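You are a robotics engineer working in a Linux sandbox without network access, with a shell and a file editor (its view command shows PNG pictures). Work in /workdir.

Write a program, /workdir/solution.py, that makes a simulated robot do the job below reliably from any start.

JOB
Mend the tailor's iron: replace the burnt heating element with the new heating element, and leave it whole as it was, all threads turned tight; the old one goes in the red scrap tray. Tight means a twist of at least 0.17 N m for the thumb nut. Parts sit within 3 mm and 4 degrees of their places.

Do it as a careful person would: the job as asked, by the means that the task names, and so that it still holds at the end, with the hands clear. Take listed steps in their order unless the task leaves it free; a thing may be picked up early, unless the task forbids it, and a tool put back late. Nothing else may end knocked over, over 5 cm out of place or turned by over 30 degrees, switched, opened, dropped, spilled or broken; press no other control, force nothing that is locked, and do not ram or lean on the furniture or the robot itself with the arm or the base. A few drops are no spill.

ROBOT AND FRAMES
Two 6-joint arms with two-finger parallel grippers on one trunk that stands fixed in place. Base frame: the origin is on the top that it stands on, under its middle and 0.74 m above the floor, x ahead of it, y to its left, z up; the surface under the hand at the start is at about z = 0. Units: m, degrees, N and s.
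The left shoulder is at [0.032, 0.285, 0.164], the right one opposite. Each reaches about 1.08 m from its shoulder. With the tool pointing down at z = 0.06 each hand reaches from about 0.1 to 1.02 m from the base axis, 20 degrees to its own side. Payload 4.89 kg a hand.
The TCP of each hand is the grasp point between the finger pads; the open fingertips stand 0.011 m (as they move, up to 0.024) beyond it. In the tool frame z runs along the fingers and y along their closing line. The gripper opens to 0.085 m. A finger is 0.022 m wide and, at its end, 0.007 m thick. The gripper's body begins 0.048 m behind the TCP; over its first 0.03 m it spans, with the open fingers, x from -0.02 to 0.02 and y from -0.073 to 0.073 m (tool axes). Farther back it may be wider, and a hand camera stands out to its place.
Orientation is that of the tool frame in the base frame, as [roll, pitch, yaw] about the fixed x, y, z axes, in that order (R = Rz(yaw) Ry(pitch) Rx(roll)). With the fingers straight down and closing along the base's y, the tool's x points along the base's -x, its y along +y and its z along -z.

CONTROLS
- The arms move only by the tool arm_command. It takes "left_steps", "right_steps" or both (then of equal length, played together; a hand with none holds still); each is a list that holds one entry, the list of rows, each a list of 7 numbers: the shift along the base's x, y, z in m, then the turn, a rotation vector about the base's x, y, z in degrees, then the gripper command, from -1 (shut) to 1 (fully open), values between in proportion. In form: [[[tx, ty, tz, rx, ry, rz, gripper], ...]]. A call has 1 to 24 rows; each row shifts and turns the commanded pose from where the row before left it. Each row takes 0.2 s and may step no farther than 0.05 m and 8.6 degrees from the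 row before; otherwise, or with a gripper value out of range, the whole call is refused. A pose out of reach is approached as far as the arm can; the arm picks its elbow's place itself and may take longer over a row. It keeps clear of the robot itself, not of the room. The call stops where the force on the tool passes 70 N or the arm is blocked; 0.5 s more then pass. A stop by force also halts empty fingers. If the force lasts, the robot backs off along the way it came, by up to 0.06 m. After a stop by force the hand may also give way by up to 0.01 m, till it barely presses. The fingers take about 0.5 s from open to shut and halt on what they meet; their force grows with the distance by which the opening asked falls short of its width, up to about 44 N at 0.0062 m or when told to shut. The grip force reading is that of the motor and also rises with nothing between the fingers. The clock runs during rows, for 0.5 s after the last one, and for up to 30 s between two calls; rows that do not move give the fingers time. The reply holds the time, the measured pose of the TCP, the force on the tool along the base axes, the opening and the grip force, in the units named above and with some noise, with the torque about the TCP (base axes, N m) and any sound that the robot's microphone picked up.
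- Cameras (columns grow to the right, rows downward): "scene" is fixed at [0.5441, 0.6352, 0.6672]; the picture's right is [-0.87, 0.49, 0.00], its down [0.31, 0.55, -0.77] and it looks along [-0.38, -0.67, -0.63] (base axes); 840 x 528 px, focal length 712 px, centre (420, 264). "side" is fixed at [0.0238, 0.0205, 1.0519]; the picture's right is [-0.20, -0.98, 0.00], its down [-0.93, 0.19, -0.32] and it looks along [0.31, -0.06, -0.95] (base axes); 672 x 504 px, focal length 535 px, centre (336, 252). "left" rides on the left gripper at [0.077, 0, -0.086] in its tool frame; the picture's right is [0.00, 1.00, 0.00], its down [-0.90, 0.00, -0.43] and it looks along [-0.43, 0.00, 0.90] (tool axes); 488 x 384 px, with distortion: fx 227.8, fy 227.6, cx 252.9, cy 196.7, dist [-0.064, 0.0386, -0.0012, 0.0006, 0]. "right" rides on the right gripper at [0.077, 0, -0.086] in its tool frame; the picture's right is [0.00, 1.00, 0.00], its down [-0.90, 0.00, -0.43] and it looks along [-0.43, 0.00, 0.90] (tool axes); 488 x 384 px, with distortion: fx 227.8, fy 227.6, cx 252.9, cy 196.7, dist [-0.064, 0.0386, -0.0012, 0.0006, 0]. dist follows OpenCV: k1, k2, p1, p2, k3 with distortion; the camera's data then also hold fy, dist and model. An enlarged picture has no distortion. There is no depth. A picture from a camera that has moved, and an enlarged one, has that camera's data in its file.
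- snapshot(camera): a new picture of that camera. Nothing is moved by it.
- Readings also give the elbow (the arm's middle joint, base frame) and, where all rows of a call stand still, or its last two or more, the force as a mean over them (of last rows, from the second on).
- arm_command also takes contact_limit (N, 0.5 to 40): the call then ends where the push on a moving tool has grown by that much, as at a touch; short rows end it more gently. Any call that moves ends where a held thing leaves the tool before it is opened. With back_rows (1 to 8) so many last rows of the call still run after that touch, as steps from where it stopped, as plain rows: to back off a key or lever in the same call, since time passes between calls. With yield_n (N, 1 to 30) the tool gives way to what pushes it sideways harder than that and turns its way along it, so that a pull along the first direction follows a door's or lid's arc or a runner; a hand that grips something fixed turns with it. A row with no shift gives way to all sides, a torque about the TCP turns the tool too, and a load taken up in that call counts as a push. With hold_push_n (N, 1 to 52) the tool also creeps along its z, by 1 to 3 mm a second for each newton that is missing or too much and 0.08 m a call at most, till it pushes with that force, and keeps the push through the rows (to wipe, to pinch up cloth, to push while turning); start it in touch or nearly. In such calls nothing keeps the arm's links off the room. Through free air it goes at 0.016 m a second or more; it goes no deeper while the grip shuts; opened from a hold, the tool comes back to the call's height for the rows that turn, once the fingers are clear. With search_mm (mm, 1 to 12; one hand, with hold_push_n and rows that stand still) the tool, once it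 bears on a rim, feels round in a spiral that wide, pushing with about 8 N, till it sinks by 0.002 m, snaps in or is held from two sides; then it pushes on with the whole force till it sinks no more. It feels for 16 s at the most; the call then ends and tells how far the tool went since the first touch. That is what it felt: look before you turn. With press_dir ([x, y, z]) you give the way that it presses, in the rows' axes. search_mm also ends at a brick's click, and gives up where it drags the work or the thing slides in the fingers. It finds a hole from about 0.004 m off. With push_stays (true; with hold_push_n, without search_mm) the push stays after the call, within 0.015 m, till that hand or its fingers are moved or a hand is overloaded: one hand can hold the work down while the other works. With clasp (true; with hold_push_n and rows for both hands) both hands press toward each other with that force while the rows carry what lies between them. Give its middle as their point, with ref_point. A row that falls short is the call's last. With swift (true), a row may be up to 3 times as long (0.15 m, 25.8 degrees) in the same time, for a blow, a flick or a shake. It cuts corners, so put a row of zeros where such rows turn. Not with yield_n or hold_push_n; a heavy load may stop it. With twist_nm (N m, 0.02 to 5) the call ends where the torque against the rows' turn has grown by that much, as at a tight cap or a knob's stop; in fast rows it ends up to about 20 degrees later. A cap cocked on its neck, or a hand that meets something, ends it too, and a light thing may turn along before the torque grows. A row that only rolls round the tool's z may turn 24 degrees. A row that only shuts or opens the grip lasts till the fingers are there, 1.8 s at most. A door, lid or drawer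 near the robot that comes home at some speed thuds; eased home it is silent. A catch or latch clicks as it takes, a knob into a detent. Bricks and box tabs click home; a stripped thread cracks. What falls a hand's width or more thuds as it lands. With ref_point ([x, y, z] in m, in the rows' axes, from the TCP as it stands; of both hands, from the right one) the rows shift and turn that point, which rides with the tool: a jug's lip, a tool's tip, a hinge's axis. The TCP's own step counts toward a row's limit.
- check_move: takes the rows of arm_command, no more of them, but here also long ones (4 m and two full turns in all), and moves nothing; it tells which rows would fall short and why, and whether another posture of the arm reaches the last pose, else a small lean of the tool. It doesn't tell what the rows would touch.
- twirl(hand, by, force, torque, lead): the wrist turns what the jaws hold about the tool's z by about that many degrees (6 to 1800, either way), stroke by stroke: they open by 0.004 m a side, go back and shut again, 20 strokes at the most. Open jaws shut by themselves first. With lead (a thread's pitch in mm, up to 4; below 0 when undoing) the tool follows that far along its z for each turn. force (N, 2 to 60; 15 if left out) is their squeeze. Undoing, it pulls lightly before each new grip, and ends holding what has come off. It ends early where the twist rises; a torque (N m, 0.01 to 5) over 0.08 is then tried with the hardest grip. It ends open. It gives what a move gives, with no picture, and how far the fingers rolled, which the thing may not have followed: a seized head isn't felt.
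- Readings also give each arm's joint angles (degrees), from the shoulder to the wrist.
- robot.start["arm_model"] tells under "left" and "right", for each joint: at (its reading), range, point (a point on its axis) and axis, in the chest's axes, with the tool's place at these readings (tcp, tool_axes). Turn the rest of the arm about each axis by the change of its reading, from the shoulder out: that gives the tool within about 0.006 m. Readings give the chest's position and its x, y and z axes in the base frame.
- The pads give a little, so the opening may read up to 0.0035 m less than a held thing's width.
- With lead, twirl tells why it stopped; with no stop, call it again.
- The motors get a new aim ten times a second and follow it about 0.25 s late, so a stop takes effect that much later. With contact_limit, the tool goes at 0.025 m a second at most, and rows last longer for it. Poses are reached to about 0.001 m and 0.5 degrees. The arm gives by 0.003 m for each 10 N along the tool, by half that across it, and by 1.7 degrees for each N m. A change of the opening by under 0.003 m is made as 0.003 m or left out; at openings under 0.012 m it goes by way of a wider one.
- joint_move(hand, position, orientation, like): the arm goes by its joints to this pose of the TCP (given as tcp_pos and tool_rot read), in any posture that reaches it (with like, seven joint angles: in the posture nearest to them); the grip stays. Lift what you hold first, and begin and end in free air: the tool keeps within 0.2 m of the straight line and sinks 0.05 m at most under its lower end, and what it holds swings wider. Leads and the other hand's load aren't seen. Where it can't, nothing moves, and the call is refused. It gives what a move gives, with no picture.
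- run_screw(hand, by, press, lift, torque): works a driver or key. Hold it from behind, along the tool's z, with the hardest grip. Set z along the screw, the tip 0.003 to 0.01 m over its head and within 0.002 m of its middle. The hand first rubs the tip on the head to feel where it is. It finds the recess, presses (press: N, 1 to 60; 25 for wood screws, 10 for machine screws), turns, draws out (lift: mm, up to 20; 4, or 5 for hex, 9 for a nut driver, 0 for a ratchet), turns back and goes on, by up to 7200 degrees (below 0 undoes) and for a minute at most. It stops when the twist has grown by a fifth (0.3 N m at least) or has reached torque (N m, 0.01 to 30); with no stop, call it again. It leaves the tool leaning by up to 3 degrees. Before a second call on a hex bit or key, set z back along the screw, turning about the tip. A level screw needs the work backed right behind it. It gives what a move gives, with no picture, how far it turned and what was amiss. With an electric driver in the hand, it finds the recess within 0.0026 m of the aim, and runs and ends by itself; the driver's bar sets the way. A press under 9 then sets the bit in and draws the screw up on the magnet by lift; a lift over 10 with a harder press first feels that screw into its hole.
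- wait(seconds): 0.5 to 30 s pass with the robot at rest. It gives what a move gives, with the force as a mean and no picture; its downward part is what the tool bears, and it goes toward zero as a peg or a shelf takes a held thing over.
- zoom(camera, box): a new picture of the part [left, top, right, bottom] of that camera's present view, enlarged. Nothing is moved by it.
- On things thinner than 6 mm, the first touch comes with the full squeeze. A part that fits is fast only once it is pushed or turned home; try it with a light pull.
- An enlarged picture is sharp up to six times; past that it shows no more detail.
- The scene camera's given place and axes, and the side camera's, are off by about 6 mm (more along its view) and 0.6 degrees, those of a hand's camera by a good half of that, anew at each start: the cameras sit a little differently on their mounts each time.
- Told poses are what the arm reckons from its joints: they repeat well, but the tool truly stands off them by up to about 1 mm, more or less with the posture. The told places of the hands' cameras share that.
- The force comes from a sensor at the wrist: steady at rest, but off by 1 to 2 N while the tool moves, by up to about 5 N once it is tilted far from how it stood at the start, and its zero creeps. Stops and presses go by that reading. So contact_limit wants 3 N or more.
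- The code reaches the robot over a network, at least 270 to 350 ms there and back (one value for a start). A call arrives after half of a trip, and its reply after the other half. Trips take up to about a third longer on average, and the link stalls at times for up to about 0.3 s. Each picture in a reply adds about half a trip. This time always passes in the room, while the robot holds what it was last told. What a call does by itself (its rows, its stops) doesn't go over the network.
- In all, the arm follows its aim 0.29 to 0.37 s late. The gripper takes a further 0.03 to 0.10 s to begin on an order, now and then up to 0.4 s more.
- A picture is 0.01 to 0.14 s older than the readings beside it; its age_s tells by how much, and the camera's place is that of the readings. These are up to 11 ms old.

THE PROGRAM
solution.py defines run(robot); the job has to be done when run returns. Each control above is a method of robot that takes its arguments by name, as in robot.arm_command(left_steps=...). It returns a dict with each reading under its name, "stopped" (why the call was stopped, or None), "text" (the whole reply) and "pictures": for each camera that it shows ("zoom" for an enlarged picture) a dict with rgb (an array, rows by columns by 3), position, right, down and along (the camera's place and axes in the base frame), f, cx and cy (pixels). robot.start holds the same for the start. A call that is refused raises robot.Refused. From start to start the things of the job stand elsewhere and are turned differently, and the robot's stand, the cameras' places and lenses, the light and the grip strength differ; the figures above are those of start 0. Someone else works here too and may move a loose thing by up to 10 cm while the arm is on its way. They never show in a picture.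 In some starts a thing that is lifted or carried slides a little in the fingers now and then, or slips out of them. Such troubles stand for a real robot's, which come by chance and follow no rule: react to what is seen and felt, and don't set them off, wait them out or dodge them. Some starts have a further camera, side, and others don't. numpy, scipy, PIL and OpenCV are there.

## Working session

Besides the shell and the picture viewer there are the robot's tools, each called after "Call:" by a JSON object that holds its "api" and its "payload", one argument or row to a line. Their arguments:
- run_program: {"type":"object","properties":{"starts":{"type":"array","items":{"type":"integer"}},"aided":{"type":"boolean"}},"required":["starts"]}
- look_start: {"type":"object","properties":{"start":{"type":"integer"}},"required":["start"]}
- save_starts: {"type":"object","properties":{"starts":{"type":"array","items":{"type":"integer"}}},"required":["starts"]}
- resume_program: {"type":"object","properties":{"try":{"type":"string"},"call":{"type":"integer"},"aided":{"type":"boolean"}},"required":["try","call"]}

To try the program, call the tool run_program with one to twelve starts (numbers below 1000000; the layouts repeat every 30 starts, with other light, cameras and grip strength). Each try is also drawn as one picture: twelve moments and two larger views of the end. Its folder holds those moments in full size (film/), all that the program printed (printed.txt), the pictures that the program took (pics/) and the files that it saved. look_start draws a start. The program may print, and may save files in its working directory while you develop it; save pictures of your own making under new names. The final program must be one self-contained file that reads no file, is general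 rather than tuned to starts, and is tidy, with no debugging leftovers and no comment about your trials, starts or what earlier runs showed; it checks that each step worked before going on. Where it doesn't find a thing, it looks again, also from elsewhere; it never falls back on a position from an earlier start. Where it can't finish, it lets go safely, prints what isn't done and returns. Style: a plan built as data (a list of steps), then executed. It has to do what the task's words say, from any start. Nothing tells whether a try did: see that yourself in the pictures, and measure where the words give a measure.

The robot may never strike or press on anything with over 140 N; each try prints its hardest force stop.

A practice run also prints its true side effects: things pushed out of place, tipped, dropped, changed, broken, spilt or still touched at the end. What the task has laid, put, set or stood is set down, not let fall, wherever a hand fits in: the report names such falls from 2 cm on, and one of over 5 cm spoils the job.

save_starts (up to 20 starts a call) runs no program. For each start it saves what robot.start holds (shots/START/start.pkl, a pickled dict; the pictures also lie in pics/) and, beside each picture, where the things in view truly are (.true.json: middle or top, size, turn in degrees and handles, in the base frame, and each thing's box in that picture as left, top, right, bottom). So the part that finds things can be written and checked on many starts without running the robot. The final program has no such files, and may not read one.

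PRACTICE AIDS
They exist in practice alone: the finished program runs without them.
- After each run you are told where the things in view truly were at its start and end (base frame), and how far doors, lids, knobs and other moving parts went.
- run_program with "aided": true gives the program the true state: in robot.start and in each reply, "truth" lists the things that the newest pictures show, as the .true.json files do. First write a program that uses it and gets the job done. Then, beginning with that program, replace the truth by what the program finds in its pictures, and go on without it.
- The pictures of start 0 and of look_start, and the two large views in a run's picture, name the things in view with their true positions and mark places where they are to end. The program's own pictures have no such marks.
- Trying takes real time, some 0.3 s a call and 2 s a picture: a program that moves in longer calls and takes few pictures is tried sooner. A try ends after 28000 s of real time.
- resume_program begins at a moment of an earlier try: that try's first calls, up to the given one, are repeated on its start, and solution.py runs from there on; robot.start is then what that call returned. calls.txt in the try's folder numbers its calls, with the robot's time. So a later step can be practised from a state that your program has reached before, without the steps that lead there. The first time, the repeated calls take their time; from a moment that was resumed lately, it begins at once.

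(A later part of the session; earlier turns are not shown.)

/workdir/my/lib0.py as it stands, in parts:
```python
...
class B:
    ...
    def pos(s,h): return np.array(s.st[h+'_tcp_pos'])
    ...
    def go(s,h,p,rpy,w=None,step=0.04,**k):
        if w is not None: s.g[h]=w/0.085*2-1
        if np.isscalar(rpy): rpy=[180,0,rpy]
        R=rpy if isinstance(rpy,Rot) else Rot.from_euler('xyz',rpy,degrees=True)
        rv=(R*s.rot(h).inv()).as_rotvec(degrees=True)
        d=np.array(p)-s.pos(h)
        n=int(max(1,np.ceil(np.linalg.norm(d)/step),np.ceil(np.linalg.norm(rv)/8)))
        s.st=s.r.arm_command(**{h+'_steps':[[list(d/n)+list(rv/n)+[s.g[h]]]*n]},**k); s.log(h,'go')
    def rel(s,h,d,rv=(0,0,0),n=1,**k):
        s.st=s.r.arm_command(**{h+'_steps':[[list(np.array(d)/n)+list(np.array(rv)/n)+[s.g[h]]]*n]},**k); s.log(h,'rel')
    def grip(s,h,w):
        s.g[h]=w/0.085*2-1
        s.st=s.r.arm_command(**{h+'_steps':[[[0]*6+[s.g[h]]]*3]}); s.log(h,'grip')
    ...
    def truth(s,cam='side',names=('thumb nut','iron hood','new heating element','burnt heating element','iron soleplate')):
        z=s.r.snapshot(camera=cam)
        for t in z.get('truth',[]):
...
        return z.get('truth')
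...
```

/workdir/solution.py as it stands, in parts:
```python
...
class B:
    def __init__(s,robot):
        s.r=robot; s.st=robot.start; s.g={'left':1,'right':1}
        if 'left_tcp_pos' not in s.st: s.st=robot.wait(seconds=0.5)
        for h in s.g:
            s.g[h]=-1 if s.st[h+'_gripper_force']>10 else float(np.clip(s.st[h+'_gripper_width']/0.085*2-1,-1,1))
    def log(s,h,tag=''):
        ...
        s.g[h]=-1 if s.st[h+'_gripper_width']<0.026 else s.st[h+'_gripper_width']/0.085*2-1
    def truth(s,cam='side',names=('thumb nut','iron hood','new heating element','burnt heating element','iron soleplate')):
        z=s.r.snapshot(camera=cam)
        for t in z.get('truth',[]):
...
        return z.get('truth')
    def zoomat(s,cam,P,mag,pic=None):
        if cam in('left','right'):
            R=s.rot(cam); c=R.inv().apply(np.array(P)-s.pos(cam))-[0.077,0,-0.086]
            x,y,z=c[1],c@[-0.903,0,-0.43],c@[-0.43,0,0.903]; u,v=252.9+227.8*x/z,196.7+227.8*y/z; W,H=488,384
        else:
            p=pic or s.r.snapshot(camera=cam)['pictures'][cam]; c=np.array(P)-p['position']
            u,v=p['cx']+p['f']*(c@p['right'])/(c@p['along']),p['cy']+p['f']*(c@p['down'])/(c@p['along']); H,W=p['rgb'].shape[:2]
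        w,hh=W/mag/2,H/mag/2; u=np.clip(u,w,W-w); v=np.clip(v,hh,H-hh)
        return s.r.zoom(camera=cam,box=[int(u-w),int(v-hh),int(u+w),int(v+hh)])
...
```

View /workdir/runs/004_start0/film.png

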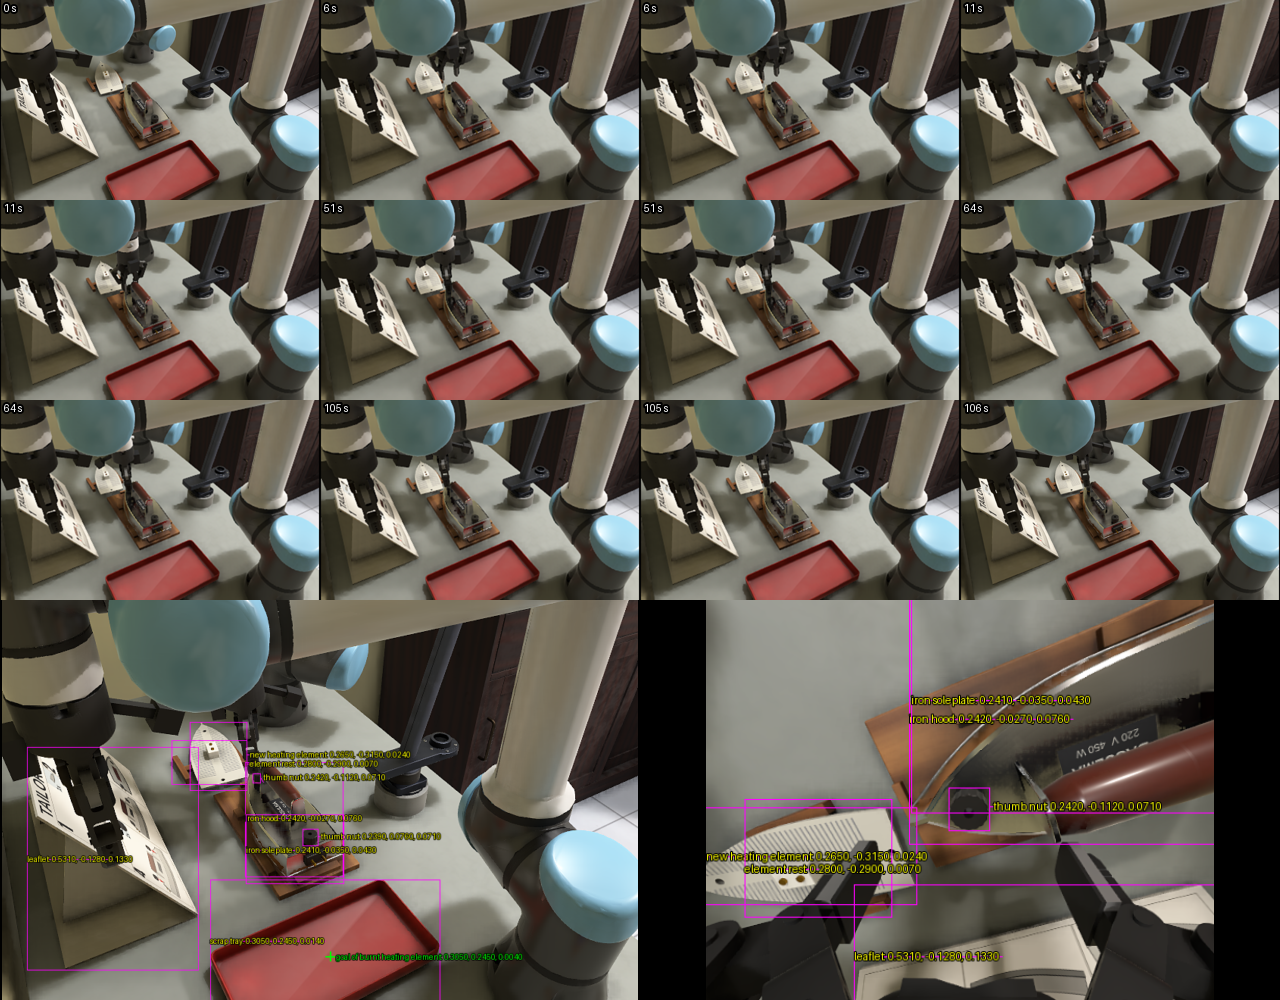

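```bash
cd /workdir
sed -i "s/extra=\[l for l in st\['text'\].split('\\\\n') if not l.startswith(('left','right','chest','time'))\]/extra=[l for l in st['text'].split('\\\\n') if not l.startswith(('left','right','chest','time','stopped'))]/; s/st\['stopped'\],extra)/(st['stopped'] or '')[:90],extra or '')/" my/lib0.py
python3 - <<'E'
s=open('/workdir/my/lib0.py').read()
s=s.replace("print('   ',{k:v for k,v in t.items() if k not in('box',)})","print('   ',t['name'],t['centre'],t['yaw'],t['tilt'],t['foot_top_z'])")
open('/workdir/my/lib0.py','w').write(s)
E
cat > my/e.py <<'E'
def run(robot):
    b=B(robot); h='right'
    b.go(h,[0.24,0.0,0.36],270,w=0.032)
    for y in (0.076,-0.112):
        b.go(h,[0.24,y,0.17],270)
        b.go(h,[0.24,y,0.089],270)
        for i in range(3): b.go(h,[0.24,y,0.089],270)
        for sg in (1,-1):
            b.rel(h,[0,0,0],[0,0,sg*88],n=22,twist_nm=0.06,contact_limit=3)
            b.go(h,[0.24,y,0.089],270)
        if y>0: b.go(h,[0.24,y,0.17],270)
    b.go(h,[0.24,y,0.089],225)
    for k in range(12):
        b.grip(h,0.0)
        if k==0:
            for i in range(9): b.rel(h,[0,0,0],[0,0,10],n=2)
        else: b.rel(h,[0,0,0],[0,0,90],n=4)
        b.grip(h,0.032)
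        b.go(h,[0.24,y,0.089],225)
        if k%4==3: b.truth(names=['thumb nut'])
E
cat my/lib0.py my/e.py > solution.py
```

```text
(no output)
```

Call:
{"api": "run_program", "payload": {
  "starts": [0],
  "aided": true
}}

```text
start 0: the program ran to its end; ended at 169 s after 80 calls; force stops 0; side effects: none; picture: runs/005_start0/film.png
truly, at the start (base frame, m): new heating element middle [0.265, -0.315, 0.024], turned -99.0 degrees; iron hood middle [0.24, -0.026, 0.076], turned -90.0 degrees; thumb nut middle [0.24, 0.076, 0.071], turned -90.0 degrees; thumb nut middle [0.24, -0.112, 0.071], turned -90.0 degrees; red scrap tray inside top [0.305, 0.245, 0.004], turned -90.0 degrees; leaflet middle [0.531, -0.128, 0.133], turned -90.0 degrees; scrap tray middle [0.305, 0.245, 0.014], turned -90.0 degrees
truly, at the end (base frame, m): new heating element middle [0.265, -0.315, 0.024], turned -99.0 degrees; iron hood middle [0.239, -0.026, 0.076], turned -90.0 degrees; thumb nut middle [0.24, 0.077, 0.071], turned -90.0 degrees; thumb nut middle [0.239, -0.111, 0.074], turned -88.0 degrees; red scrap tray inside top [0.305, 0.245, 0.004], turned -90.0 degrees; iron soleplate middle [0.239, -0.034, 0.043], turned -90.0 degrees; element rest middle [0.28, -0.29, 0.007], turned -90.0 degrees; leaflet middle [0.531, -0.128, 0.133], turned -90.0 degrees; scrap tray middle [0.305, 0.245, 0.014], turned -90.0 degrees
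-0.02, -0.08, 0.0] w 0.0324 0.1 j6 -97.2  
go right t 132.2 [0.2374, -0.1107, 0.0881] [179.7, 0.0, -135.0] F [-0.4, 0.4, -0.1] T [-0.05, -0.08, 0.01] w 0.0324 0.1 j6 -7.1  
    thumb nut [0.24, 0.077, 0.071] -90.0 0 [0.062, 0.08]
    thumb nut [0.239, -0.111, 0.073] -88.0 0 [0.064, 0.082]
grip right t 134.5 [0.2384, -0.1119, 0.0884] [180.0, 0.0, -134.9] F [3.0, -4.2, 1.5] T [-0.09, -0.21, 0.0] w 0.0241 43.7 j6 -7.3  
rel right t 136.2 [0.2396, -0.1116, 0.0886] [179.9, 0.0, -45.1] F [5.3, -2.7, 0.0] T [-0.11, -0.24, -0.02] w 0.0241 43.9 j6 -97.2  
grip right t 138.4 [0.2396, -0.1116, 0.0886] [179.9, 0.0, -45.0] F [-0.7, 0.6, -0.1] T [-0.08, -0.11, 0.01] w 0.0324 0.1 j6 -97.3  
go right t 141.8 [0.2373, -0.1107, 0.0883] [179.8, 0.3, -134.9] F [-0.5, 0.4, -0.1] T [-0.06, -0.1, 0.02] w 0.0324 0.0 j6 -7.2  
grip right t 143.6 [0.2385, -0.1117, 0.0882] [180.0, 0.3, -134.8] F [3.2, -4.0, 0.8] T [-0.04, -0.17, 0.02] w 0.0241 44.3 j6 -7.4  
rel right t 145.3 [0.2391, -0.1118, 0.0887] [180.0, -0.1, -45.2] F [5.5, -3.1, -0.1] T [-0.09, -0.24, -0.02] w 0.0241 43.7 j6 -97.0  
grip right t 147.5 [0.2391, -0.1118, 0.0886] [180.0, 0.0, -45.2] F [-0.4, 0.2, 0.4] T [-0.04, -0.07, 0.01] w 0.0324 0.0 j6 -97.1  
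go right t 150.9 [0.239, -0.111, 0.0882] [179.6, 0.2, -134.6] F [-0.2, 0.3, 0.4] T [-0.03, -0.05, 0.01] w 0.0324 0.1 j6 -7.8  
grip right t 152.7 [0.2394, -0.1112, 0.0884] [179.6, 0.3, -134.5] F [1.7, -1.5, 0.4] T [-0.05, -0.07, 0.02] w 0.0241 43.9 j6 -7.9  
rel right t 154.5 [0.2386, -0.1111, 0.0886] [179.6, 0.3, -44.4] F [-0.4, -0.4, 0.1] T [-0.02, -0.01, -0.01] w 0.0241 43.9 j6 -97.8  
grip right t 156.2 [0.2386, -0.1111, 0.0886] [179.6, 0.3, -44.5] F [0.1, 0.0, 0.2] T [-0.01, 0.0, 0.01] w 0.0324 0.0 j6 -97.8  
go right t 159.6 [0.2401, -0.1116, 0.0882] [-179.8, -0.1, -135.1] F [-0.2, 0.6, 0.5] T [-0.09, -0.04, 0.01] w 0.0324 0.1 j6 -7.0  
grip right t 161.4 [0.2397, -0.1111, 0.0883] [-179.9, -0.1, -135.0] F [-1.9, 2.4, 0.5] T [0.0, -0.01, 0.01] w 0.0241 43.9 j6 -7.2  
rel right t 163.1 [0.2388, -0.1112, 0.0887] [180.0, 0.1, -45.2] F [-6.2, 3.6, 0.8] T [-0.01, 0.0, -0.02] w 0.0241 44.1 j6 -97.0  
grip right t 165.3 [0.2387, -0.1113, 0.0887] [-179.8, 0.2, -45.2] F [0.2, 0.1, -0.5] T [0.0, 0.0, 0.01] w 0.0324 0.1 j6 -97.1  
go right t 168.6 [0.2412, -0.1129, 0.0883] [179.9, -0.2, -134.8] F [-0.8, 0.4, -0.1] T [-0.06, -0.12, 0.01] w 0.0324 0.0 j6 -7.8  
    thumb nut [0.24, 0.077, 0.071] -90.0 0 [0.062, 0.08]
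    thumb nut [0.239, -0.111, 0.074] -88.0 0 [0.065, 0.083]
```

```bash
cd /workdir; cut -c1-190 runs/005_start0/printed.txt | head -38
```

```text
go right t 3.4 [0.2397, -0.0005, 0.3603] [179.9, -0.1, -89.9] F [-0.2, -0.1, -0.3] T [0.03, -0.04, 0.0] w 0.032 0.1 j6 -40.3  
go right t 5.6 [0.2401, 0.0759, 0.1702] [179.9, 0.0, -90.0] F [-0.3, 0.2, -0.2] T [-0.02, -0.05, 0.01] w 0.032 0.1 j6 -34.7  
go right t 7.2 [0.2404, 0.0758, 0.0888] [179.8, 0.0, -90.1] F [-0.1, -0.2, 0.1] T [0.03, -0.02, 0.03] w 0.032 0.1 j6 -34.7  
go right t 8.5 [0.2391, 0.0765, 0.089] [-179.7, -0.2, -90.1] F [0.2, 0.3, 0.3] T [-0.03, 0.01, 0.01] w 0.032 0.1 j6 -34.3  
go right t 9.7 [0.2401, 0.0756, 0.0891] [-179.9, 0.5, -90.1] F [0.5, 0.5, 0.3] T [-0.08, 0.07, 0.01] w 0.032 0.2 j6 -34.7  
go right t 10.9 [0.2402, 0.0757, 0.089] [179.9, 0.1, -90.1] F [-0.2, 0.2, 0.3] T [-0.04, -0.04, 0.01] w 0.032 0.0 j6 -34.7  
rel right t 14.7 [0.2393, 0.0761, 0.0895] [-179.9, -0.1, -35.4] F [-1.3, 0.7, 0.3] T [-0.07, -0.08, -0.03] w 0.0324 0.1 j6 -89.2 stopped in row 15 (right hand): the torque grew by the amount
go right t 17.1 [0.2397, 0.076, 0.088] [179.9, 0.1, -89.9] F [-0.2, 0.5, 0.2] T [-0.07, -0.05, 0.02] w 0.032 0.0 j6 -34.8  
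rel right t 21.1 [0.2403, 0.0761, 0.0888] [179.9, 0.1, -144.7] F [-0.6, 0.3, 0.1] T [-0.05, -0.08, 0.01] w 0.032 0.0 j6 20.0 stopped in row 16 (right hand): the torque grew by the amount ask
go right t 23.5 [0.2406, 0.0761, 0.0884] [179.9, 0.2, -90.0] F [-0.3, 0.4, -0.1] T [-0.05, -0.05, 0.0] w 0.032 0.0 j6 -34.8  
go right t 25.2 [0.2404, 0.0761, 0.1711] [-179.8, -0.3, -90.2] F [-0.2, 0.0, -0.6] T [0.0, -0.03, -0.01] w 0.032 0.1 j6 -34.4  
go right t 27.2 [0.2391, -0.1118, 0.169] [180.0, 0.4, -90.0] F [-0.7, 0.8, -0.1] T [-0.11, -0.1, 0.01] w 0.032 0.1 j6 -52.5  
go right t 28.9 [0.2406, -0.112, 0.0892] [-180.0, 0.1, -90.0] F [-0.1, 0.0, -0.1] T [0.01, -0.02, 0.0] w 0.032 0.0 j6 -52.5  
go right t 30.0 [0.2406, -0.1121, 0.0893] [179.8, -0.3, -90.0] F [-0.3, 0.0, 0.0] T [0.0, -0.05, 0.0] w 0.032 0.0 j6 -52.4  
go right t 31.2 [0.2396, -0.1118, 0.0891] [-179.9, 0.2, -90.0] F [0.3, 0.4, -0.4] T [-0.04, 0.03, 0.02] w 0.032 0.1 j6 -52.4  
go right t 32.5 [0.2396, -0.1118, 0.0891] [-179.9, 0.2, -90.0] F [0.3, 0.3, -0.3] T [-0.04, 0.05, 0.01] w 0.032 0.2 j6 -52.4  
rel right t 36.4 [0.2405, -0.1121, 0.0889] [-179.8, -0.1, -35.6] F [0.3, 0.4, 0.2] T [-0.04, 0.0, 0.02] w 0.032 0.1 j6 -106.8 stopped in row 15 (right hand): the torque grew by the amount as
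go right t 38.8 [0.2395, -0.1117, 0.0886] [179.8, 0.2, -90.1] F [-0.4, 0.3, -0.5] T [-0.04, -0.06, 0.01] w 0.032 0.1 j6 -52.3  
rel right t 42.7 [0.2388, -0.1119, 0.089] [179.9, 0.2, -144.7] F [-0.1, 0.2, -0.3] T [-0.03, -0.03, 0.01] w 0.032 0.0 j6 2.3 stopped in row 16 (right hand): the torque grew by the amount ask
go right t 45.1 [0.2402, -0.1118, 0.0886] [-179.8, -0.1, -90.1] F [0.0, 0.3, -0.5] T [-0.04, -0.01, 0.0] w 0.032 0.2 j6 -52.1  
go right t 47.3 [0.2404, -0.1123, 0.0895] [179.8, 0.1, -135.1] F [-0.4, 0.0, 0.1] T [-0.01, -0.06, 0.01] w 0.032 0.0 j6 -7.5  
grip right t 49.1 [0.2406, -0.1125, 0.0894] [-180.0, 0.1, -135.0] F [1.4, -1.3, 0.3] T [0.08, 0.13, 0.04] w 0.0241 43.9 j6 -7.5  
rel right t 50.5 [0.2406, -0.1126, 0.0894] [-179.9, 0.1, -125.1] F [4.6, -1.9, -0.1] T [-0.01, -0.07, -0.04] w 0.0241 43.6 j6 -17.3  
rel right t 51.9 [0.2407, -0.1126, 0.0894] [180.0, 0.1, -114.9] F [2.6, -1.7, -0.4] T [-0.13, -0.29, -0.01] w 0.0241 43.9 j6 -27.6  
rel right t 53.4 [0.2407, -0.1127, 0.0895] [-179.9, 0.2, -105.1] F [3.1, -1.4, 0.0] T [-0.11, -0.25, -0.01] w 0.0241 43.3 j6 -37.4  
rel right t 54.7 [0.2408, -0.1126, 0.0895] [180.0, -0.1, -94.9] F [2.5, -1.1, -0.1] T [-0.07, -0.4, 0.0] w 0.0241 43.7 j6 -47.6  
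rel right t 56.2 [0.2408, -0.1127, 0.0895] [-179.7, 0.1, -85.0] F [3.1, -1.9, -0.7] T [-0.06, -0.24, -0.03] w 0.0241 44.1 j6 -57.4  
rel right t 57.7 [0.2407, -0.1125, 0.0895] [-179.9, 0.0, -74.9] F [1.9, -2.1, 0.0] T [0.09, -0.41, -0.02] w 0.0241 43.8 j6 -67.6  
rel right t 59.1 [0.2407, -0.1124, 0.0896] [180.0, -0.2, -64.9] F [2.1, -1.3, -0.4] T [-0.04, -0.39, -0.02] w 0.0241 43.5 j6 -77.5  
rel right t 60.4 [0.2408, -0.1124, 0.0896] [-179.9, -0.1, -55.2] F [3.8, -1.8, -0.2] T [0.03, -0.05, -0.02] w 0.0241 43.9 j6 -87.2  
rel right t 61.9 [0.2408, -0.1123, 0.0896] [180.0, -0.3, -44.9] F [2.5, -1.1, -0.6] T [-0.15, -0.23, 0.0] w 0.0241 43.4 j6 -97.4  
grip right t 64.0 [0.2401, -0.1119, 0.0895] [179.6, 0.1, -44.8] F [-0.2, -0.1, -0.4] T [0.01, -0.04, 0.01] w 0.0328 0.1 j6 -97.5  
go right t 67.5 [0.2399, -0.112, 0.0892] [180.0, -0.2, -135.3] F [-0.6, 0.1, -0.2] T [-0.02, -0.1, 0.01] w 0.0328 0.1 j6 -7.0  
grip right t 69.2 [0.2402, -0.1123, 0.09] [-179.7, -0.2, -135.1] F [1.9, -0.7, -0.7] T [-0.03, -0.06, 0.0] w 0.0241 43.6 j6 -7.0  
rel right t 71.0 [0.2406, -0.1122, 0.0906] [-179.7, -0.3, -45.1] F [2.6, -2.6, 2.7] T [-0.02, -0.02, -0.03] w 0.0241 43.7 j6 -97.2  
grip right t 73.2 [0.2406, -0.1121, 0.0906] [-179.7, -0.3, -44.9] F [0.2, 0.1, -0.4] T [-0.01, 0.02, -0.01] w 0.0328 0.0 j6 -97.4  
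go right t 76.6 [0.2391, -0.1118, 0.0888] [179.9, 0.2, -135.6] F [-0.1, 0.0, -0.1] T [0.0, -0.02, 0.01] w 0.0328 0.1 j6 -6.7  
grip right t 78.4 [0.2398, -0.1123, 0.089] [-179.9, 0.2, -135.5] F [1.5, -2.5, 1.0] T [-0.09, -0.18, 0.02] w 0.0241 43.6 j6 -6.8  
```

```bash
cd /workdir
cat > my/e.py <<'E'
def run(robot):
    b=B(robot); h='right'
    b.go(h,[0.24,-0.112,0.36],270,w=0.032)
    b.go(h,[0.24,-0.112,0.2],270,w=0.032)
    c=b.pos(h); 
    def mv(d,n=1,rv=(0,0,0),**k):
        nonlocal c
        c=c+d
        st=robot.arm_command(right_steps=[[list(np.array(d)/n)+list(np.array(rv)/n)+[b.g[h]]]*n],**k); b.st=st
        print(np.array(d)*1000,n,rv,k,'t',st['time'],'err',np.round((b.pos(h)-c)*1000,1),st['right_tool_rot'],st['right_force'])
    for i in range(3): mv([0,0,0])
    for i in range(6): mv([0.0002,0,0])
    for i in range(4): mv([0,-0.0005,0])
    for i in range(6): mv([0,0,-0.001])
    for i in range(3): mv([0,0,-0.005],5)
    for i in range(3): mv([0,0,-0.005],5,contact_limit=4)
    for i in range(3): mv([0,0,-0.002],20,contact_limit=4)
    for i in range(4): mv([0,0,0],1,(0,0,0.2))
    for i in range(4): mv([0,0,0.02*(-1)**i],1)
    for i in range(2):
        b.st=robot.wait(seconds=2); print(np.round((b.pos(h)-c)*1000,1),b.st['right_tool_rot'],b.st['right_force'],b.st['right_wrist_torque'])
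E
cat my/lib0.py my/e.py > solution.py
```

```text
(no output)
```

Call:
{"api": "run_program", "payload": {
  "starts": [0],
  "aided": true
}}

```text
start 0: the program ran to its end; ended at 71 s after 40 calls; force stops 0; side effects: none; picture: runs/006_start0/film.png
truly, at the start (base frame, m): new heating element middle [0.265, -0.315, 0.024], turned -99.0 degrees; iron hood middle [0.24, -0.026, 0.076], turned -90.0 degrees; thumb nut middle [0.24, 0.076, 0.071], turned -90.0 degrees; thumb nut middle [0.24, -0.112, 0.071], turned -90.0 degrees; red scrap tray inside top [0.305, 0.245, 0.004], turned -90.0 degrees; leaflet middle [0.531, -0.128, 0.133], turned -90.0 degrees; scrap tray middle [0.305, 0.245, 0.014], turned -90.0 degrees
truly, at the end (base frame, m): new heating element middle [0.265, -0.315, 0.024], turned -99.0 degrees; iron hood middle [0.24, -0.026, 0.076], turned -90.0 degrees; thumb nut middle [0.24, 0.076, 0.071], turned -90.0 degrees; thumb nut middle [0.24, -0.112, 0.071], turned -90.0 degrees; red scrap tray inside top [0.305, 0.245, 0.004], turned -90.0 degrees; iron soleplate middle [0.24, -0.035, 0.043], turned -90.0 degrees; element rest middle [0.28, -0.29, 0.007], turned -90.0 degrees; leaflet middle [0.531, -0.128, 0.133], turned -90.0 degrees; scrap tray middle [0.305, 0.245, 0.014], turned -90.0 degrees
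.  -0.5  0. ] 1 (0, 0, 0) {} t 20.9 err [ 0.1  0.5 -0.1] [179.8, -0.3, -90.1] [-0.2, 0.2, 0.1]
[ 0.  0. -1.] 1 (0, 0, 0) {} t 22.2 err [-0.   0.4 -0.2] [179.8, -0.3, -90.1] [-0.4, 0.4, 0.5]
[ 0.  0. -1.] 1 (0, 0, 0) {} t 23.4 err [0.3 0.4 0. ] [179.8, -0.3, -90.1] [-0.7, 0.3, -0.1]
[ 0.  0. -1.] 1 (0, 0, 0) {} t 24.5 err [0.1 0.3 0. ] [179.8, -0.3, -90.1] [-0.2, 0.5, 0.1]
[ 0.  0. -1.] 1 (0, 0, 0) {} t 25.7 err [-0.   0.3  0.8] [179.8, -0.3, -90.1] [-0.2, 0.3, 0.2]
[ 0.  0. -1.] 1 (0, 0, 0) {} t 26.9 err [ 0.1  0.4 -0.1] [179.8, -0.3, -90.1] [-0.2, 0.7, 0.2]
[ 0.  0. -1.] 1 (0, 0, 0) {} t 28.1 err [-0.   0.3 -0.1] [179.8, -0.3, -90.1] [-0.2, 0.6, 0.1]
[ 0.  0. -5.] 5 (0, 0, 0) {} t 30.0 err [-0.3 -0.1  0.3] [179.8, -0.3, -90.1] [0.0, 0.0, -0.1]
[ 0.  0. -5.] 5 (0, 0, 0) {} t 32.0 err [0.4 0.2 0. ] [179.8, -0.3, -90.1] [0.1, 0.5, 0.0]
[ 0.  0. -5.] 5 (0, 0, 0) {} t 34.0 err [0.2 0.  0.4] [179.8, -0.3, -90.1] [0.1, -0.2, -0.1]
[ 0.  0. -5.] 5 (0, 0, 0) {'contact_limit': 4} t 35.9 err [ 0.4  0.3 -0.2] [179.8, -0.3, -90.1] [-0.2, 0.1, 0.1]
[ 0.  0. -5.] 5 (0, 0, 0) {'contact_limit': 4} t 37.9 err [-0.   0.3  0.1] [179.8, -0.3, -90.1] [0.2, 0.1, 0.2]
[ 0.  0. -5.] 5 (0, 0, 0) {'contact_limit': 4} t 39.9 err [0.3 0.3 0.1] [179.8, -0.3, -90.1] [-0.5, 0.5, 0.7]
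[ 0.  0. -2.] 20 (0, 0, 0) {'contact_limit': 4} t 44.9 err [ 0.3  0.4 -0.1] [179.8, -0.3, -90.1] [-0.1, 0.1, 0.0]
[ 0.  0. -2.] 20 (0, 0, 0) {'contact_limit': 4} t 49.9 err [0.4 0.2 0.1] [179.8, -0.3, -90.1] [0.0, 0.2, 0.0]
[ 0.  0. -2.] 20 (0, 0, 0) {'contact_limit': 4} t 54.9 err [ 0.3  0.4 -0.1] [179.8, -0.3, -90.1] [-0.4, 0.3, 0.7]
[0 0 0] 1 (0, 0, 0.2) {} t 56.0 err [ 0.3  0.4 -0.1] [179.8, -0.3, -89.6] [-0.6, 0.4, 0.7]
[0 0 0] 1 (0, 0, 0.2) {} t 57.2 err [ 0.3  0.4 -0.1] [179.8, -0.3, -89.6] [-0.5, 0.4, 0.4]
[0 0 0] 1 (0, 0, 0.2) {} t 58.5 err [ 0.3  0.4 -0.1] [179.8, -0.3, -89.6] [-0.3, 0.2, 0.4]
[0 0 0] 1 (0, 0, 0.2) {} t 59.6 err [ 0.3  0.4 -0.1] [179.8, -0.3, -89.1] [-0.6, 0.1, 0.3]
[ 0.  0. 20.] 1 (0, 0, 0) {} t 60.8 err [0.5 0.4 0.9] [180.0, -0.2, -89.1] [-0.1, 0.2, -0.8]
[  0.   0. -20.] 1 (0, 0, 0) {} t 62.0 err [0.1 0.2 0.3] [179.9, -0.3, -89.1] [-0.2, 0.1, 0.5]
[ 0.  0. 20.] 1 (0, 0, 0) {} t 63.3 err [ 0.1 -0.1  0.5] [180.0, -0.2, -89.1] [-0.5, 0.1, -0.5]
[  0.   0. -20.] 1 (0, 0, 0) {} t 64.5 err [0.3 0.1 0.2] [179.9, -0.3, -89.1] [-0.1, -0.2, 0.5]
[0.3 0.1 0.5] [179.9, -0.2, -89.1] [-0.4, 0.2, 0.4] [-0.02, -0.07, 0.02]
[0.3 0.1 0.5] [179.9, -0.2, -89.1] [-0.2, 0.0, 0.5] [0.0, -0.04, 0.02]
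```

```bash
cd /workdir; head -16 $(ls -d runs/* | tail -1)/printed.txt
```

```text
go right t 3.4 [0.2397, -0.1126, 0.3606] [-180.0, 0.2, -90.1] F [-0.2, 0.2, -0.4] T [0.0, -0.03, 0.0] w 0.032 0.1 j6 -52.4  
go right t 5.4 [0.2401, -0.112, 0.1998] [-180.0, 0.1, -90.1] F [-0.5, -0.1, 0.1] T [0.01, -0.08, 0.02] w 0.032 0.1 j6 -52.3  
[0 0 0] 1 (0, 0, 0) {} t 6.5 err [0.  0.1 0. ] [179.8, -0.3, -90.1] [0.0, -0.3, 0.4]
[0 0 0] 1 (0, 0, 0) {} t 7.7 err [0.  0.1 0. ] [179.8, -0.3, -90.1] [0.0, -0.4, 0.0]
[0 0 0] 1 (0, 0, 0) {} t 8.8 err [0.  0.1 0. ] [179.8, -0.3, -90.1] [0.0, 0.0, -0.1]
[0.2 0.  0. ] 1 (0, 0, 0) {} t 10.1 err [-0.2  0.1  0. ] [179.8, -0.3, -90.1] [-0.4, -0.5, 0.0]
[0.2 0.  0. ] 1 (0, 0, 0) {} t 11.2 err [-0.4  0.1  0. ] [179.8, -0.3, -90.1] [0.0, -0.4, -0.1]
[0.2 0.  0. ] 1 (0, 0, 0) {} t 12.4 err [0.8 0.6 0. ] [179.8, -0.3, -90.1] [-0.5, -0.5, 0.3]
[0.2 0.  0. ] 1 (0, 0, 0) {} t 13.5 err [0.6 0.7 0. ] [179.8, -0.3, -90.1] [-0.3, -0.6, 0.0]
[0.2 0.  0. ] 1 (0, 0, 0) {} t 14.8 err [0.4 0.7 0. ] [179.8, -0.3, -90.1] [-0.1, -0.2, 0.1]
[0.2 0.  0. ] 1 (0, 0, 0) {} t 16.0 err [0.2 0.7 0. ] [179.8, -0.3, -90.1] [-0.1, -0.4, 0.3]
[ 0.  -0.5  0. ] 1 (0, 0, 0) {} t 17.2 err [0.2 1.2 0. ] [179.8, -0.3, -90.1] [-0.6, -0.7, -0.3]
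[ 0.  -0.5  0. ] 1 (0, 0, 0) {} t 18.4 err [ 0.7  0.1 -0.2] [179.8, -0.3, -90.1] [-0.3, 0.0, 0.0]
[ 0.  -0.5  0. ] 1 (0, 0, 0) {} t 19.7 err [ 0.6  0.7 -0.2] [179.8, -0.3, -90.1] [0.0, 0.0, 0.1]
[ 0.  -0.5  0. ] 1 (0, 0, 0) {} t 20.9 err [ 0.1  0.5 -0.1] [179.8, -0.3, -90.1] [-0.2, 0.2, 0.1]
[ 0.  0. -1.] 1 (0, 0, 0) {} t 22.2 err [-0.   0.4 -0.2] [179.8, -0.3, -90.1] [-0.4, 0.4, 0.5]
```

```bash
cd /workdir
cat > my/lib0.py <<'E'
import numpy as np, json
from scipy.spatial.transform import Rotation as Rot
class B:
    def __init__(s,robot):
        s.r=robot; s.st=robot.start; s.g={'left':1,'right':1}; s.quiet=False
        if 'left_tcp_pos' not in s.st: s.st=robot.wait(seconds=0.5)
        for h in s.g:
            s.g[h]=-1 if s.st[h+'_gripper_force']>10 else float(np.clip(s.st[h+'_gripper_width']/0.085*2-1,-1,1))
        s.p={h:s.pos(h) for h in s.g}; s.R={h:s.rot(h) for h in s.g}
    def log(s,h,tag=''):
        st=s.st
        extra=[l for l in st['text'].split('\n') if not l.startswith(('left','right','chest','time','stopped'))]
        if s.quiet and not extra and not st['stopped']: return
        print(tag,h[0],st['time'],np.round(s.pos(h)*1000,1).tolist(),st[h+'_tool_rot'],'F',st[h+'_force'],'T',st[h+'_wrist_torque'],'w',st[h+'_gripper_width'],st[h+'_gripper_force'],(st['stopped'] or '')[:200].replace('the force on the tool changed by as much as was asked','touch').replace("the commanded pose now lies on the row's line, as far along as the tool got",'online'),extra or '')
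    def pos(s,h): return np.array(s.st[h+'_tcp_pos'])
    def rot(s,h): return Rot.from_euler('xyz',s.st[h+'_tool_rot'],degrees=True)
    def F(s,h): return np.array(s.st[h+'_force'])
    def rows(s,h,rows,tag='rows',**k):
        rows=np.array(rows,float); s.g[h]=rows[-1,6]
        s.st=s.r.arm_command(**{h+'_steps':[rows.tolist()]},**k); s.log(h,tag)
        if s.st['stopped'] or 'hold_push_n' in k or 'yield_n' in k:
            d=rows[:,:3].sum(0)
            if 'line' in (s.st['stopped'] or '') and np.linalg.norm(d)>1e-3 and np.abs(rows[:,3:6]).sum()<2:
                d/=np.linalg.norm(d); s.p[h]=s.p[h]+d*((s.pos(h)-s.p[h])@d)
            else: s.p[h]=s.pos(h); s.R[h]=s.rot(h)
        else:
            for r in rows: s.p[h]=s.p[h]+r[:3]; s.R[h]=Rot.from_rotvec(r[3:6],degrees=True)*s.R[h]
    def go(s,h,p,rpy,w=None,step=0.04,**k):
        if w is not None: s.g[h]=w/0.085*2-1
        if np.isscalar(rpy): rpy=[180,0,rpy]
        R=rpy if isinstance(rpy,Rot) else Rot.from_euler('xyz',rpy,degrees=True)
        rv=(R*s.R[h].inv()).as_rotvec(degrees=True)
        d=np.array(p)-s.p[h]
        n=int(max(1,np.ceil(np.linalg.norm(d)/step),np.ceil(np.linalg.norm(rv)/8)))
        n=min(n,24)
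        s.rows(h,[list(d/n)+list(rv/n)+[s.g[h]]]*n,'go',**k)
    def rel(s,h,d,rv=(0,0,0),n=1,**k):
        s.rows(h,[list(np.array(d)/n)+list(np.array(rv)/n)+[s.g[h]]]*n,'rel',**k)
    def grip(s,h,w):
        s.rows(h,[[0]*6+[w/0.085*2-1]]*3,'grip')
    def truth(s,cam='side',names=('thumb nut','iron hood','new heating element','burnt heating element','iron soleplate')):
        z=s.r.snapshot(camera=cam)
        for t in z.get('truth',[]):
            if t['name'] in names: print('   ',t['name'],t['centre'],t['yaw'],t['tilt'],t['foot_top_z'])
        return z.get('truth')
    def zoomat(s,cam,P,mag,pic=None):
        if cam in('left','right'):
            R=s.rot(cam); c=R.inv().apply(np.array(P)-s.pos(cam))-[0.077,0,-0.086]
            x,y,z=c[1],c@[-0.903,0,-0.43],c@[-0.43,0,0.903]; u,v=252.9+227.8*x/z,196.7+227.8*y/z; W,H=488,384
        else:
            p=pic or s.r.snapshot(camera=cam)['pictures'][cam]; c=np.array(P)-p['position']
            u,v=p['cx']+p['f']*(c@p['right'])/(c@p['along']),p['cy']+p['f']*(c@p['down'])/(c@p['along']); H,W=p['rgb'].shape[:2]
        w,hh=W/mag/2,H/mag/2; u=np.clip(u,w,W-w); v=np.clip(v,hh,H-hh)
        return s.r.zoom(camera=cam,box=[int(u-w),int(v-hh),int(u+w),int(v+hh)])
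E
cat > my/e.py <<'E'
def unscrew(b,h,x,y,yaw):
    z=0.0885; go=0.032/0.085*2-1
    b.go(h,[x,y,0.17],yaw,w=0.032)
    b.go(h,[x,y,z],yaw)
    b.rel(h,[0,0,0.0015],[0,0,45],n=6)
    for k in range(60):
        rows=[[0]*6+[go]]+[[0,0,0,0,0,-22.5,go]]*4+[[0,0,-0.0015,0,0,0,go]]+[[0]*6+[-1]]+[[0,0,0,0,0,22.5,-1]]*4+[[0,0,0.00175,0,0,0,-1]]+[[0]*6+[-1]]*2
        b.rows(h,rows,f'stroke{k}')
        if k>4 and b.F(h)[2]>-1.5:
            b.rel(h,[0,0,0.002],n=2)
            if b.F(h)[2]>-1.5: break
            b.rel(h,[0,0,-0.002],n=2)
    b.truth(names=['thumb nut'])
    b.rel(h,[0,0,0.03],n=4)
    b.r.snapshot(camera=h); b.zoomat(h,b.pos(h)-[0,0,0.012],3)
def run(robot):
    b=B(robot); h='right'
    b.go(h,[0.24,-0.112,0.36],270,w=0.032)
    for y,py in((-0.112,-0.06),(0.076,0.04)):
        unscrew(b,h,0.24,y,270)
        b.go(h,[0.24,y,0.17],270)
        b.go(h,[0.36,py,0.17],180)
        b.go(h,[0.36,py,0.04],180)
        b.go(h,[0.36,py,0.02],180,step=0.002,contact_limit=3)
        b.grip(h,0.04)
        b.go(h,[0.36,py,0.17],180)
        robot.snapshot(camera=h)
        b.truth(names=['thumb nut'])
E
cat my/lib0.py my/e.py > solution.py
```

```text
(no output)
```

Call:
{"api": "run_program", "payload": {
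  "starts": [0],
  "aided": true
}}

```text
start 0: the program ran to its end; ended at 289 s after 83 calls; force stops 0; side effects: none; picture: runs/007_start0/film.png
truly, at the start (base frame, m): new heating element middle [0.265, -0.315, 0.024], turned -99.0 degrees; iron hood middle [0.24, -0.026, 0.076], turned -90.0 degrees; thumb nut middle [0.24, 0.076, 0.071], turned -90.0 degrees; thumb nut middle [0.24, -0.112, 0.071], turned -90.0 degrees; red scrap tray inside top [0.305, 0.245, 0.004], turned -90.0 degrees; leaflet middle [0.531, -0.128, 0.133], turned -90.0 degrees; scrap tray middle [0.305, 0.245, 0.014], turned -90.0 degrees
truly, at the end (base frame, m): new heating element middle [0.265, -0.315, 0.024], turned -99.0 degrees; iron hood middle [0.24, -0.027, 0.076], turned -90.0 degrees; thumb nut middle [0.36, 0.039, 0.009], turned 142.0 degrees; thumb nut middle [0.359, -0.061, 0.009], turned 146.0 degrees; red scrap tray inside top [0.305, 0.245, 0.004], turned -90.0 degrees; iron soleplate middle [0.24, -0.036, 0.043], turned -90.0 degrees; leaflet middle [0.531, -0.128, 0.133], turned -90.0 degrees; scrap tray middle [0.305, 0.245, 0.014], turned -90.0 degrees; element rest middle [0.28, -0.29, 0.007], turned -90.0 degrees
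] [179.8, 0.0, -44.8] F [0.0, 0.7, -3.0] T [-0.01, -0.07, 0.04] w 0.0241 44.2  
stroke15 r 227.5 [239.3, 75.3, 93.3] [-179.9, 0.2, -44.6] F [-3.0, 2.0, -1.9] T [0.07, -0.1, -0.01] w 0.0241 43.7  
stroke16 r 232.5 [239.4, 75.3, 93.6] [179.8, 0.1, -45.1] F [-0.5, 0.6, -2.4] T [-0.06, -0.06, 0.03] w 0.0241 43.6  
stroke17 r 237.1 [239.4, 75.1, 94.3] [-179.8, 0.3, -45.3] F [-3.2, 1.7, -1.9] T [0.11, -0.16, -0.02] w 0.0241 43.7  
stroke18 r 242.1 [239.4, 75.2, 93.8] [179.9, 0.1, -44.8] F [-0.1, 1.4, -5.1] T [-0.08, -0.09, 0.04] w 0.0241 43.8  
stroke19 r 247.0 [239.2, 75.2, 94.9] [-179.8, 0.3, -45.1] F [-2.0, 2.1, -2.6] T [0.11, -0.08, -0.01] w 0.0241 43.6  
stroke20 r 251.6 [239.2, 75.2, 94.8] [-180.0, 0.0, -44.8] F [0.1, 0.5, -3.5] T [-0.02, -0.08, 0.02] w 0.0241 43.9  
stroke21 r 256.1 [239.2, 75.1, 95.4] [-179.7, 0.2, -45.1] F [-2.5, 1.6, -1.4] T [0.13, -0.05, -0.04] w 0.0241 44.3  
rel r 257.5 [239.2, 75.1, 95.4] [-179.7, 0.2, -45.1] F [0.8, 0.6, -7.5] T [0.09, 0.01, 0.01] w 0.0241 43.5  
rel r 258.9 [239.2, 75.1, 95.4] [-179.7, 0.2, -45.2] F [-2.9, 1.0, -4.8] T [0.06, 0.0, -0.02] w 0.0241 43.6  
stroke22 r 264.3 [239.1, 75.2, 94.9] [-179.8, 0.1, -44.6] F [-2.3, 3.3, -5.3] T [0.04, -0.11, 0.0] w 0.0241 44.6  
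stroke23 r 269.2 [239.7, 75.1, 97.1] [179.9, 0.0, -45.1] F [-0.3, 0.2, 0.0] T [-0.01, -0.05, 0.0] w 0.0238 43.7  
rel r 270.8 [239.4, 75.2, 99.2] [179.9, 0.0, -45.1] F [-0.6, 0.6, 0.0] T [-0.06, -0.1, -0.01] w 0.0238 43.3  
    thumb nut [0.24, 0.075, 0.081] -84.0 0 [0.072, 0.09]
    thumb nut [0.359, -0.061, 0.009] 146.0 0 [0.0, 0.018]
rel r 273.1 [239.4, 75.2, 129.1] [179.9, 0.0, -45.1] F [-0.5, 0.5, 0.0] T [-0.07, -0.1, -0.02] w 0.0238 43.7  
go r 276.4 [239.8, 75.2, 171.6] [180.0, 0.0, -90.1] F [-0.3, 0.1, -0.2] T [0.0, -0.05, 0.0] w 0.0238 44.2  
go r 279.8 [359.7, 39.3, 170.6] [179.9, 0.0, -180.0] F [-0.8, 0.7, 0.2] T [-0.08, -0.12, -0.01] w 0.0238 44.4  
go r 281.5 [359.6, 38.5, 40.7] [179.9, 0.1, -179.8] F [-0.4, 0.5, 0.4] T [-0.06, -0.07, 0.02] w 0.0238 44.2  
go r 284.4 [359.7, 38.8, 27.1] [180.0, 0.0, -179.8] F [-0.9, 0.4, 1.4] T [-0.03, -0.13, 0.02] w 0.0238 44.0 stopped in row 10 (right hand): touch; online 
grip r 286.2 [359.7, 38.8, 27.1] [179.9, 0.0, -179.8] F [-0.4, 0.5, 1.0] T [-0.06, -0.08, 0.02] w 0.0403 0.1  
go r 288.2 [359.3, 38.8, 170.2] [179.9, 0.0, -179.9] F [-0.2, 0.1, 0.1] T [-0.01, -0.05, -0.01] w 0.0403 0.1  
    thumb nut [0.36, 0.039, 0.009] 142.0 0 [0.0, 0.018]
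    thumb nut [0.359, -0.061, 0.009] 146.0 0 [0.0, 0.018]
```

```bash
cd /workdir; f=$(ls -d runs/* | tail -1)/printed.txt; wc -l $f; sed -n 5,8p $f; grep -n -m1 -B7 -A10 thumb $f
```

```text
81 runs/007_start0/printed.txt
stroke0 r 13.3 [239.9, -112.1, 89.1] [-179.8, 0.1, -45.0] F [0.5, -0.3, -3.0] T [0.08, 0.01, 0.03] w 0.0241 43.5  
stroke1 r 18.4 [239.5, -112.0, 88.8] [-179.9, 0.1, -45.2] F [0.8, 1.1, -7.4] T [-0.07, 0.01, 0.04] w 0.0241 43.9  
stroke2 r 23.4 [239.6, -112.0, 89.6] [179.8, 0.0, -45.2] F [-0.1, 0.3, -2.8] T [0.0, -0.06, 0.04] w 0.0241 43.5  
stroke3 r 28.0 [239.3, -112.1, 90.0] [-179.9, 0.2, -44.8] F [-3.1, 2.2, -2.1] T [0.09, -0.14, 0.0] w 0.0241 44.0  
23-stroke18 r 100.3 [238.4, -111.9, 94.2] [-179.9, 0.2, -44.7] F [-3.0, 1.6, -2.4] T [0.18, -0.09, 0.0] w 0.0241 43.8  
24-stroke19 r 104.8 [239.1, -112.6, 94.6] [179.9, 0.3, -44.7] F [-4.4, -1.3, -4.2] T [0.17, -0.16, -0.01] w 0.0241 44.0  
25-stroke20 r 109.8 [238.6, -112.0, 95.1] [179.9, 0.2, -44.6] F [-2.8, 2.3, -2.9] T [0.12, -0.07, 0.01] w 0.0241 43.5  
26-stroke21 r 114.8 [238.8, -112.3, 95.6] [-179.8, 0.3, -44.7] F [-3.2, 3.0, -2.2] T [-0.01, -0.11, -0.02] w 0.0238 43.8  
27-stroke22 r 119.5 [238.5, -112.1, 96.0] [179.9, 0.3, -44.7] F [-2.9, 2.3, -2.2] T [0.05, 0.0, -0.02] w 0.0238 44.2  
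28-stroke23 r 124.5 [239.3, -112.7, 96.9] [179.9, 0.3, -44.7] F [-2.1, 2.0, -0.9] T [-0.07, 0.08, 0.01] w 0.0238 43.7  
29-rel r 125.9 [239.5, -112.5, 99.2] [179.9, 0.3, -45.0] F [-2.5, 1.7, -1.2] T [-0.06, 0.02, -0.01] w 0.0238 43.6  
30:    thumb nut [0.24, 0.075, 0.071] -90.0 0 [0.062, 0.08]
31-    thumb nut [0.24, -0.113, 0.08] -82.0 0 [0.071, 0.089]
32-rel r 128.2 [239.9, -112.3, 129.8] [-180.0, 0.2, -45.0] F [-0.3, 0.5, -0.7] T [-0.08, -0.05, 0.01] w 0.0238 44.0  
33-go r 131.5 [239.9, -112.1, 171.5] [180.0, 0.0, -89.8] F [-0.3, 0.1, -0.6] T [-0.02, -0.06, 0.01] w 0.0238 43.7  
34-go r 134.8 [359.9, -60.9, 171.1] [-180.0, -0.1, -179.9] F [-0.6, -0.3, -0.1] T [0.03, -0.1, 0.01] w 0.0238 44.0  
35-go r 136.6 [360.0, -60.6, 40.9] [-180.0, -0.1, -179.8] F [-0.2, 0.4, 0.2] T [-0.05, -0.04, 0.03] w 0.0238 44.2  
36-go r 139.4 [359.6, -60.6, 28.1] [-180.0, -0.1, -179.8] F [0.2, 0.4, 1.1] T [-0.03, 0.01, 0.0] w 0.0238 43.7 stopped in row 9 (right hand): touch; online 
37-grip r 141.1 [359.6, -60.6, 28.1] [-180.0, -0.1, -179.8] F [-0.3, 0.4, 0.7] T [-0.04, -0.06, 0.02] w 0.0403 0.0  
38-go r 142.9 [359.4, -60.5, 170.1] [179.9, -0.1, -179.8] F [-0.1, 0.0, -0.4] T [0.0, -0.03, 0.0] w 0.0403 0.0  
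39-    thumb nut [0.24, 0.075, 0.071] -90.0 0 [0.062, 0.08]
40-    thumb nut [0.359, -0.061, 0.009] 146.0 0 [0.0, 0.018]
```

```bash
cd /workdir
cat > my/e.py <<'E'
def run(robot):
    b=B(robot); h='right'
    b.go(h,[0.33,-0.25,0.25],180)
    h='left'
    b.go(h,[0.24,-0.018,0.33],90,w=0.06)
    b.go(h,[0.24,-0.018,0.2],90,w=0.06)
    robot.snapshot(camera=h)
    b.go(h,[0.24,-0.018,0.116],90,step=0.005,contact_limit=5)
    b.grip(h,0)
    robot.snapshot(camera=h); b.zoomat(h,[0.24,0.076,0.062],4)
    for i in range(4): b.rel(h,[0,0,0.004],n=2)
    b.rel(h,[0,0,0.06],n=6)
    robot.snapshot(camera=h); b.zoomat(h,[0.24,0.076,0.138],4)
    b.truth()
    b.go(h,[0.59,0.29,0.192],90)
    b.go(h,[0.59,0.29,0.105],90)
    b.go(h,[0.59,0.29,0.08],90,step=0.002,contact_limit=6)
    b.grip(h,0.06)
    b.go(h,[0.59,0.29,0.25],90)
    robot.snapshot(camera=h)
    b.truth()
    h='right'
    b.go(h,[0.32,-0.02,0.16],180,w=0.085)
    robot.snapshot(camera=h)
    for y in(-0.112,-0.03,0.076): b.zoomat(h,[0.24,y,0.05],4)
    b.go(h,[0.24,-0.02,0.13],180,w=0.085)
    robot.snapshot(camera=h)
    for y in(-0.112,-0.03,0.076): b.zoomat(h,[0.24,y,0.05],4)
E
cat my/lib0.py my/e.py > solution.py
```

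```text
(no output)
```

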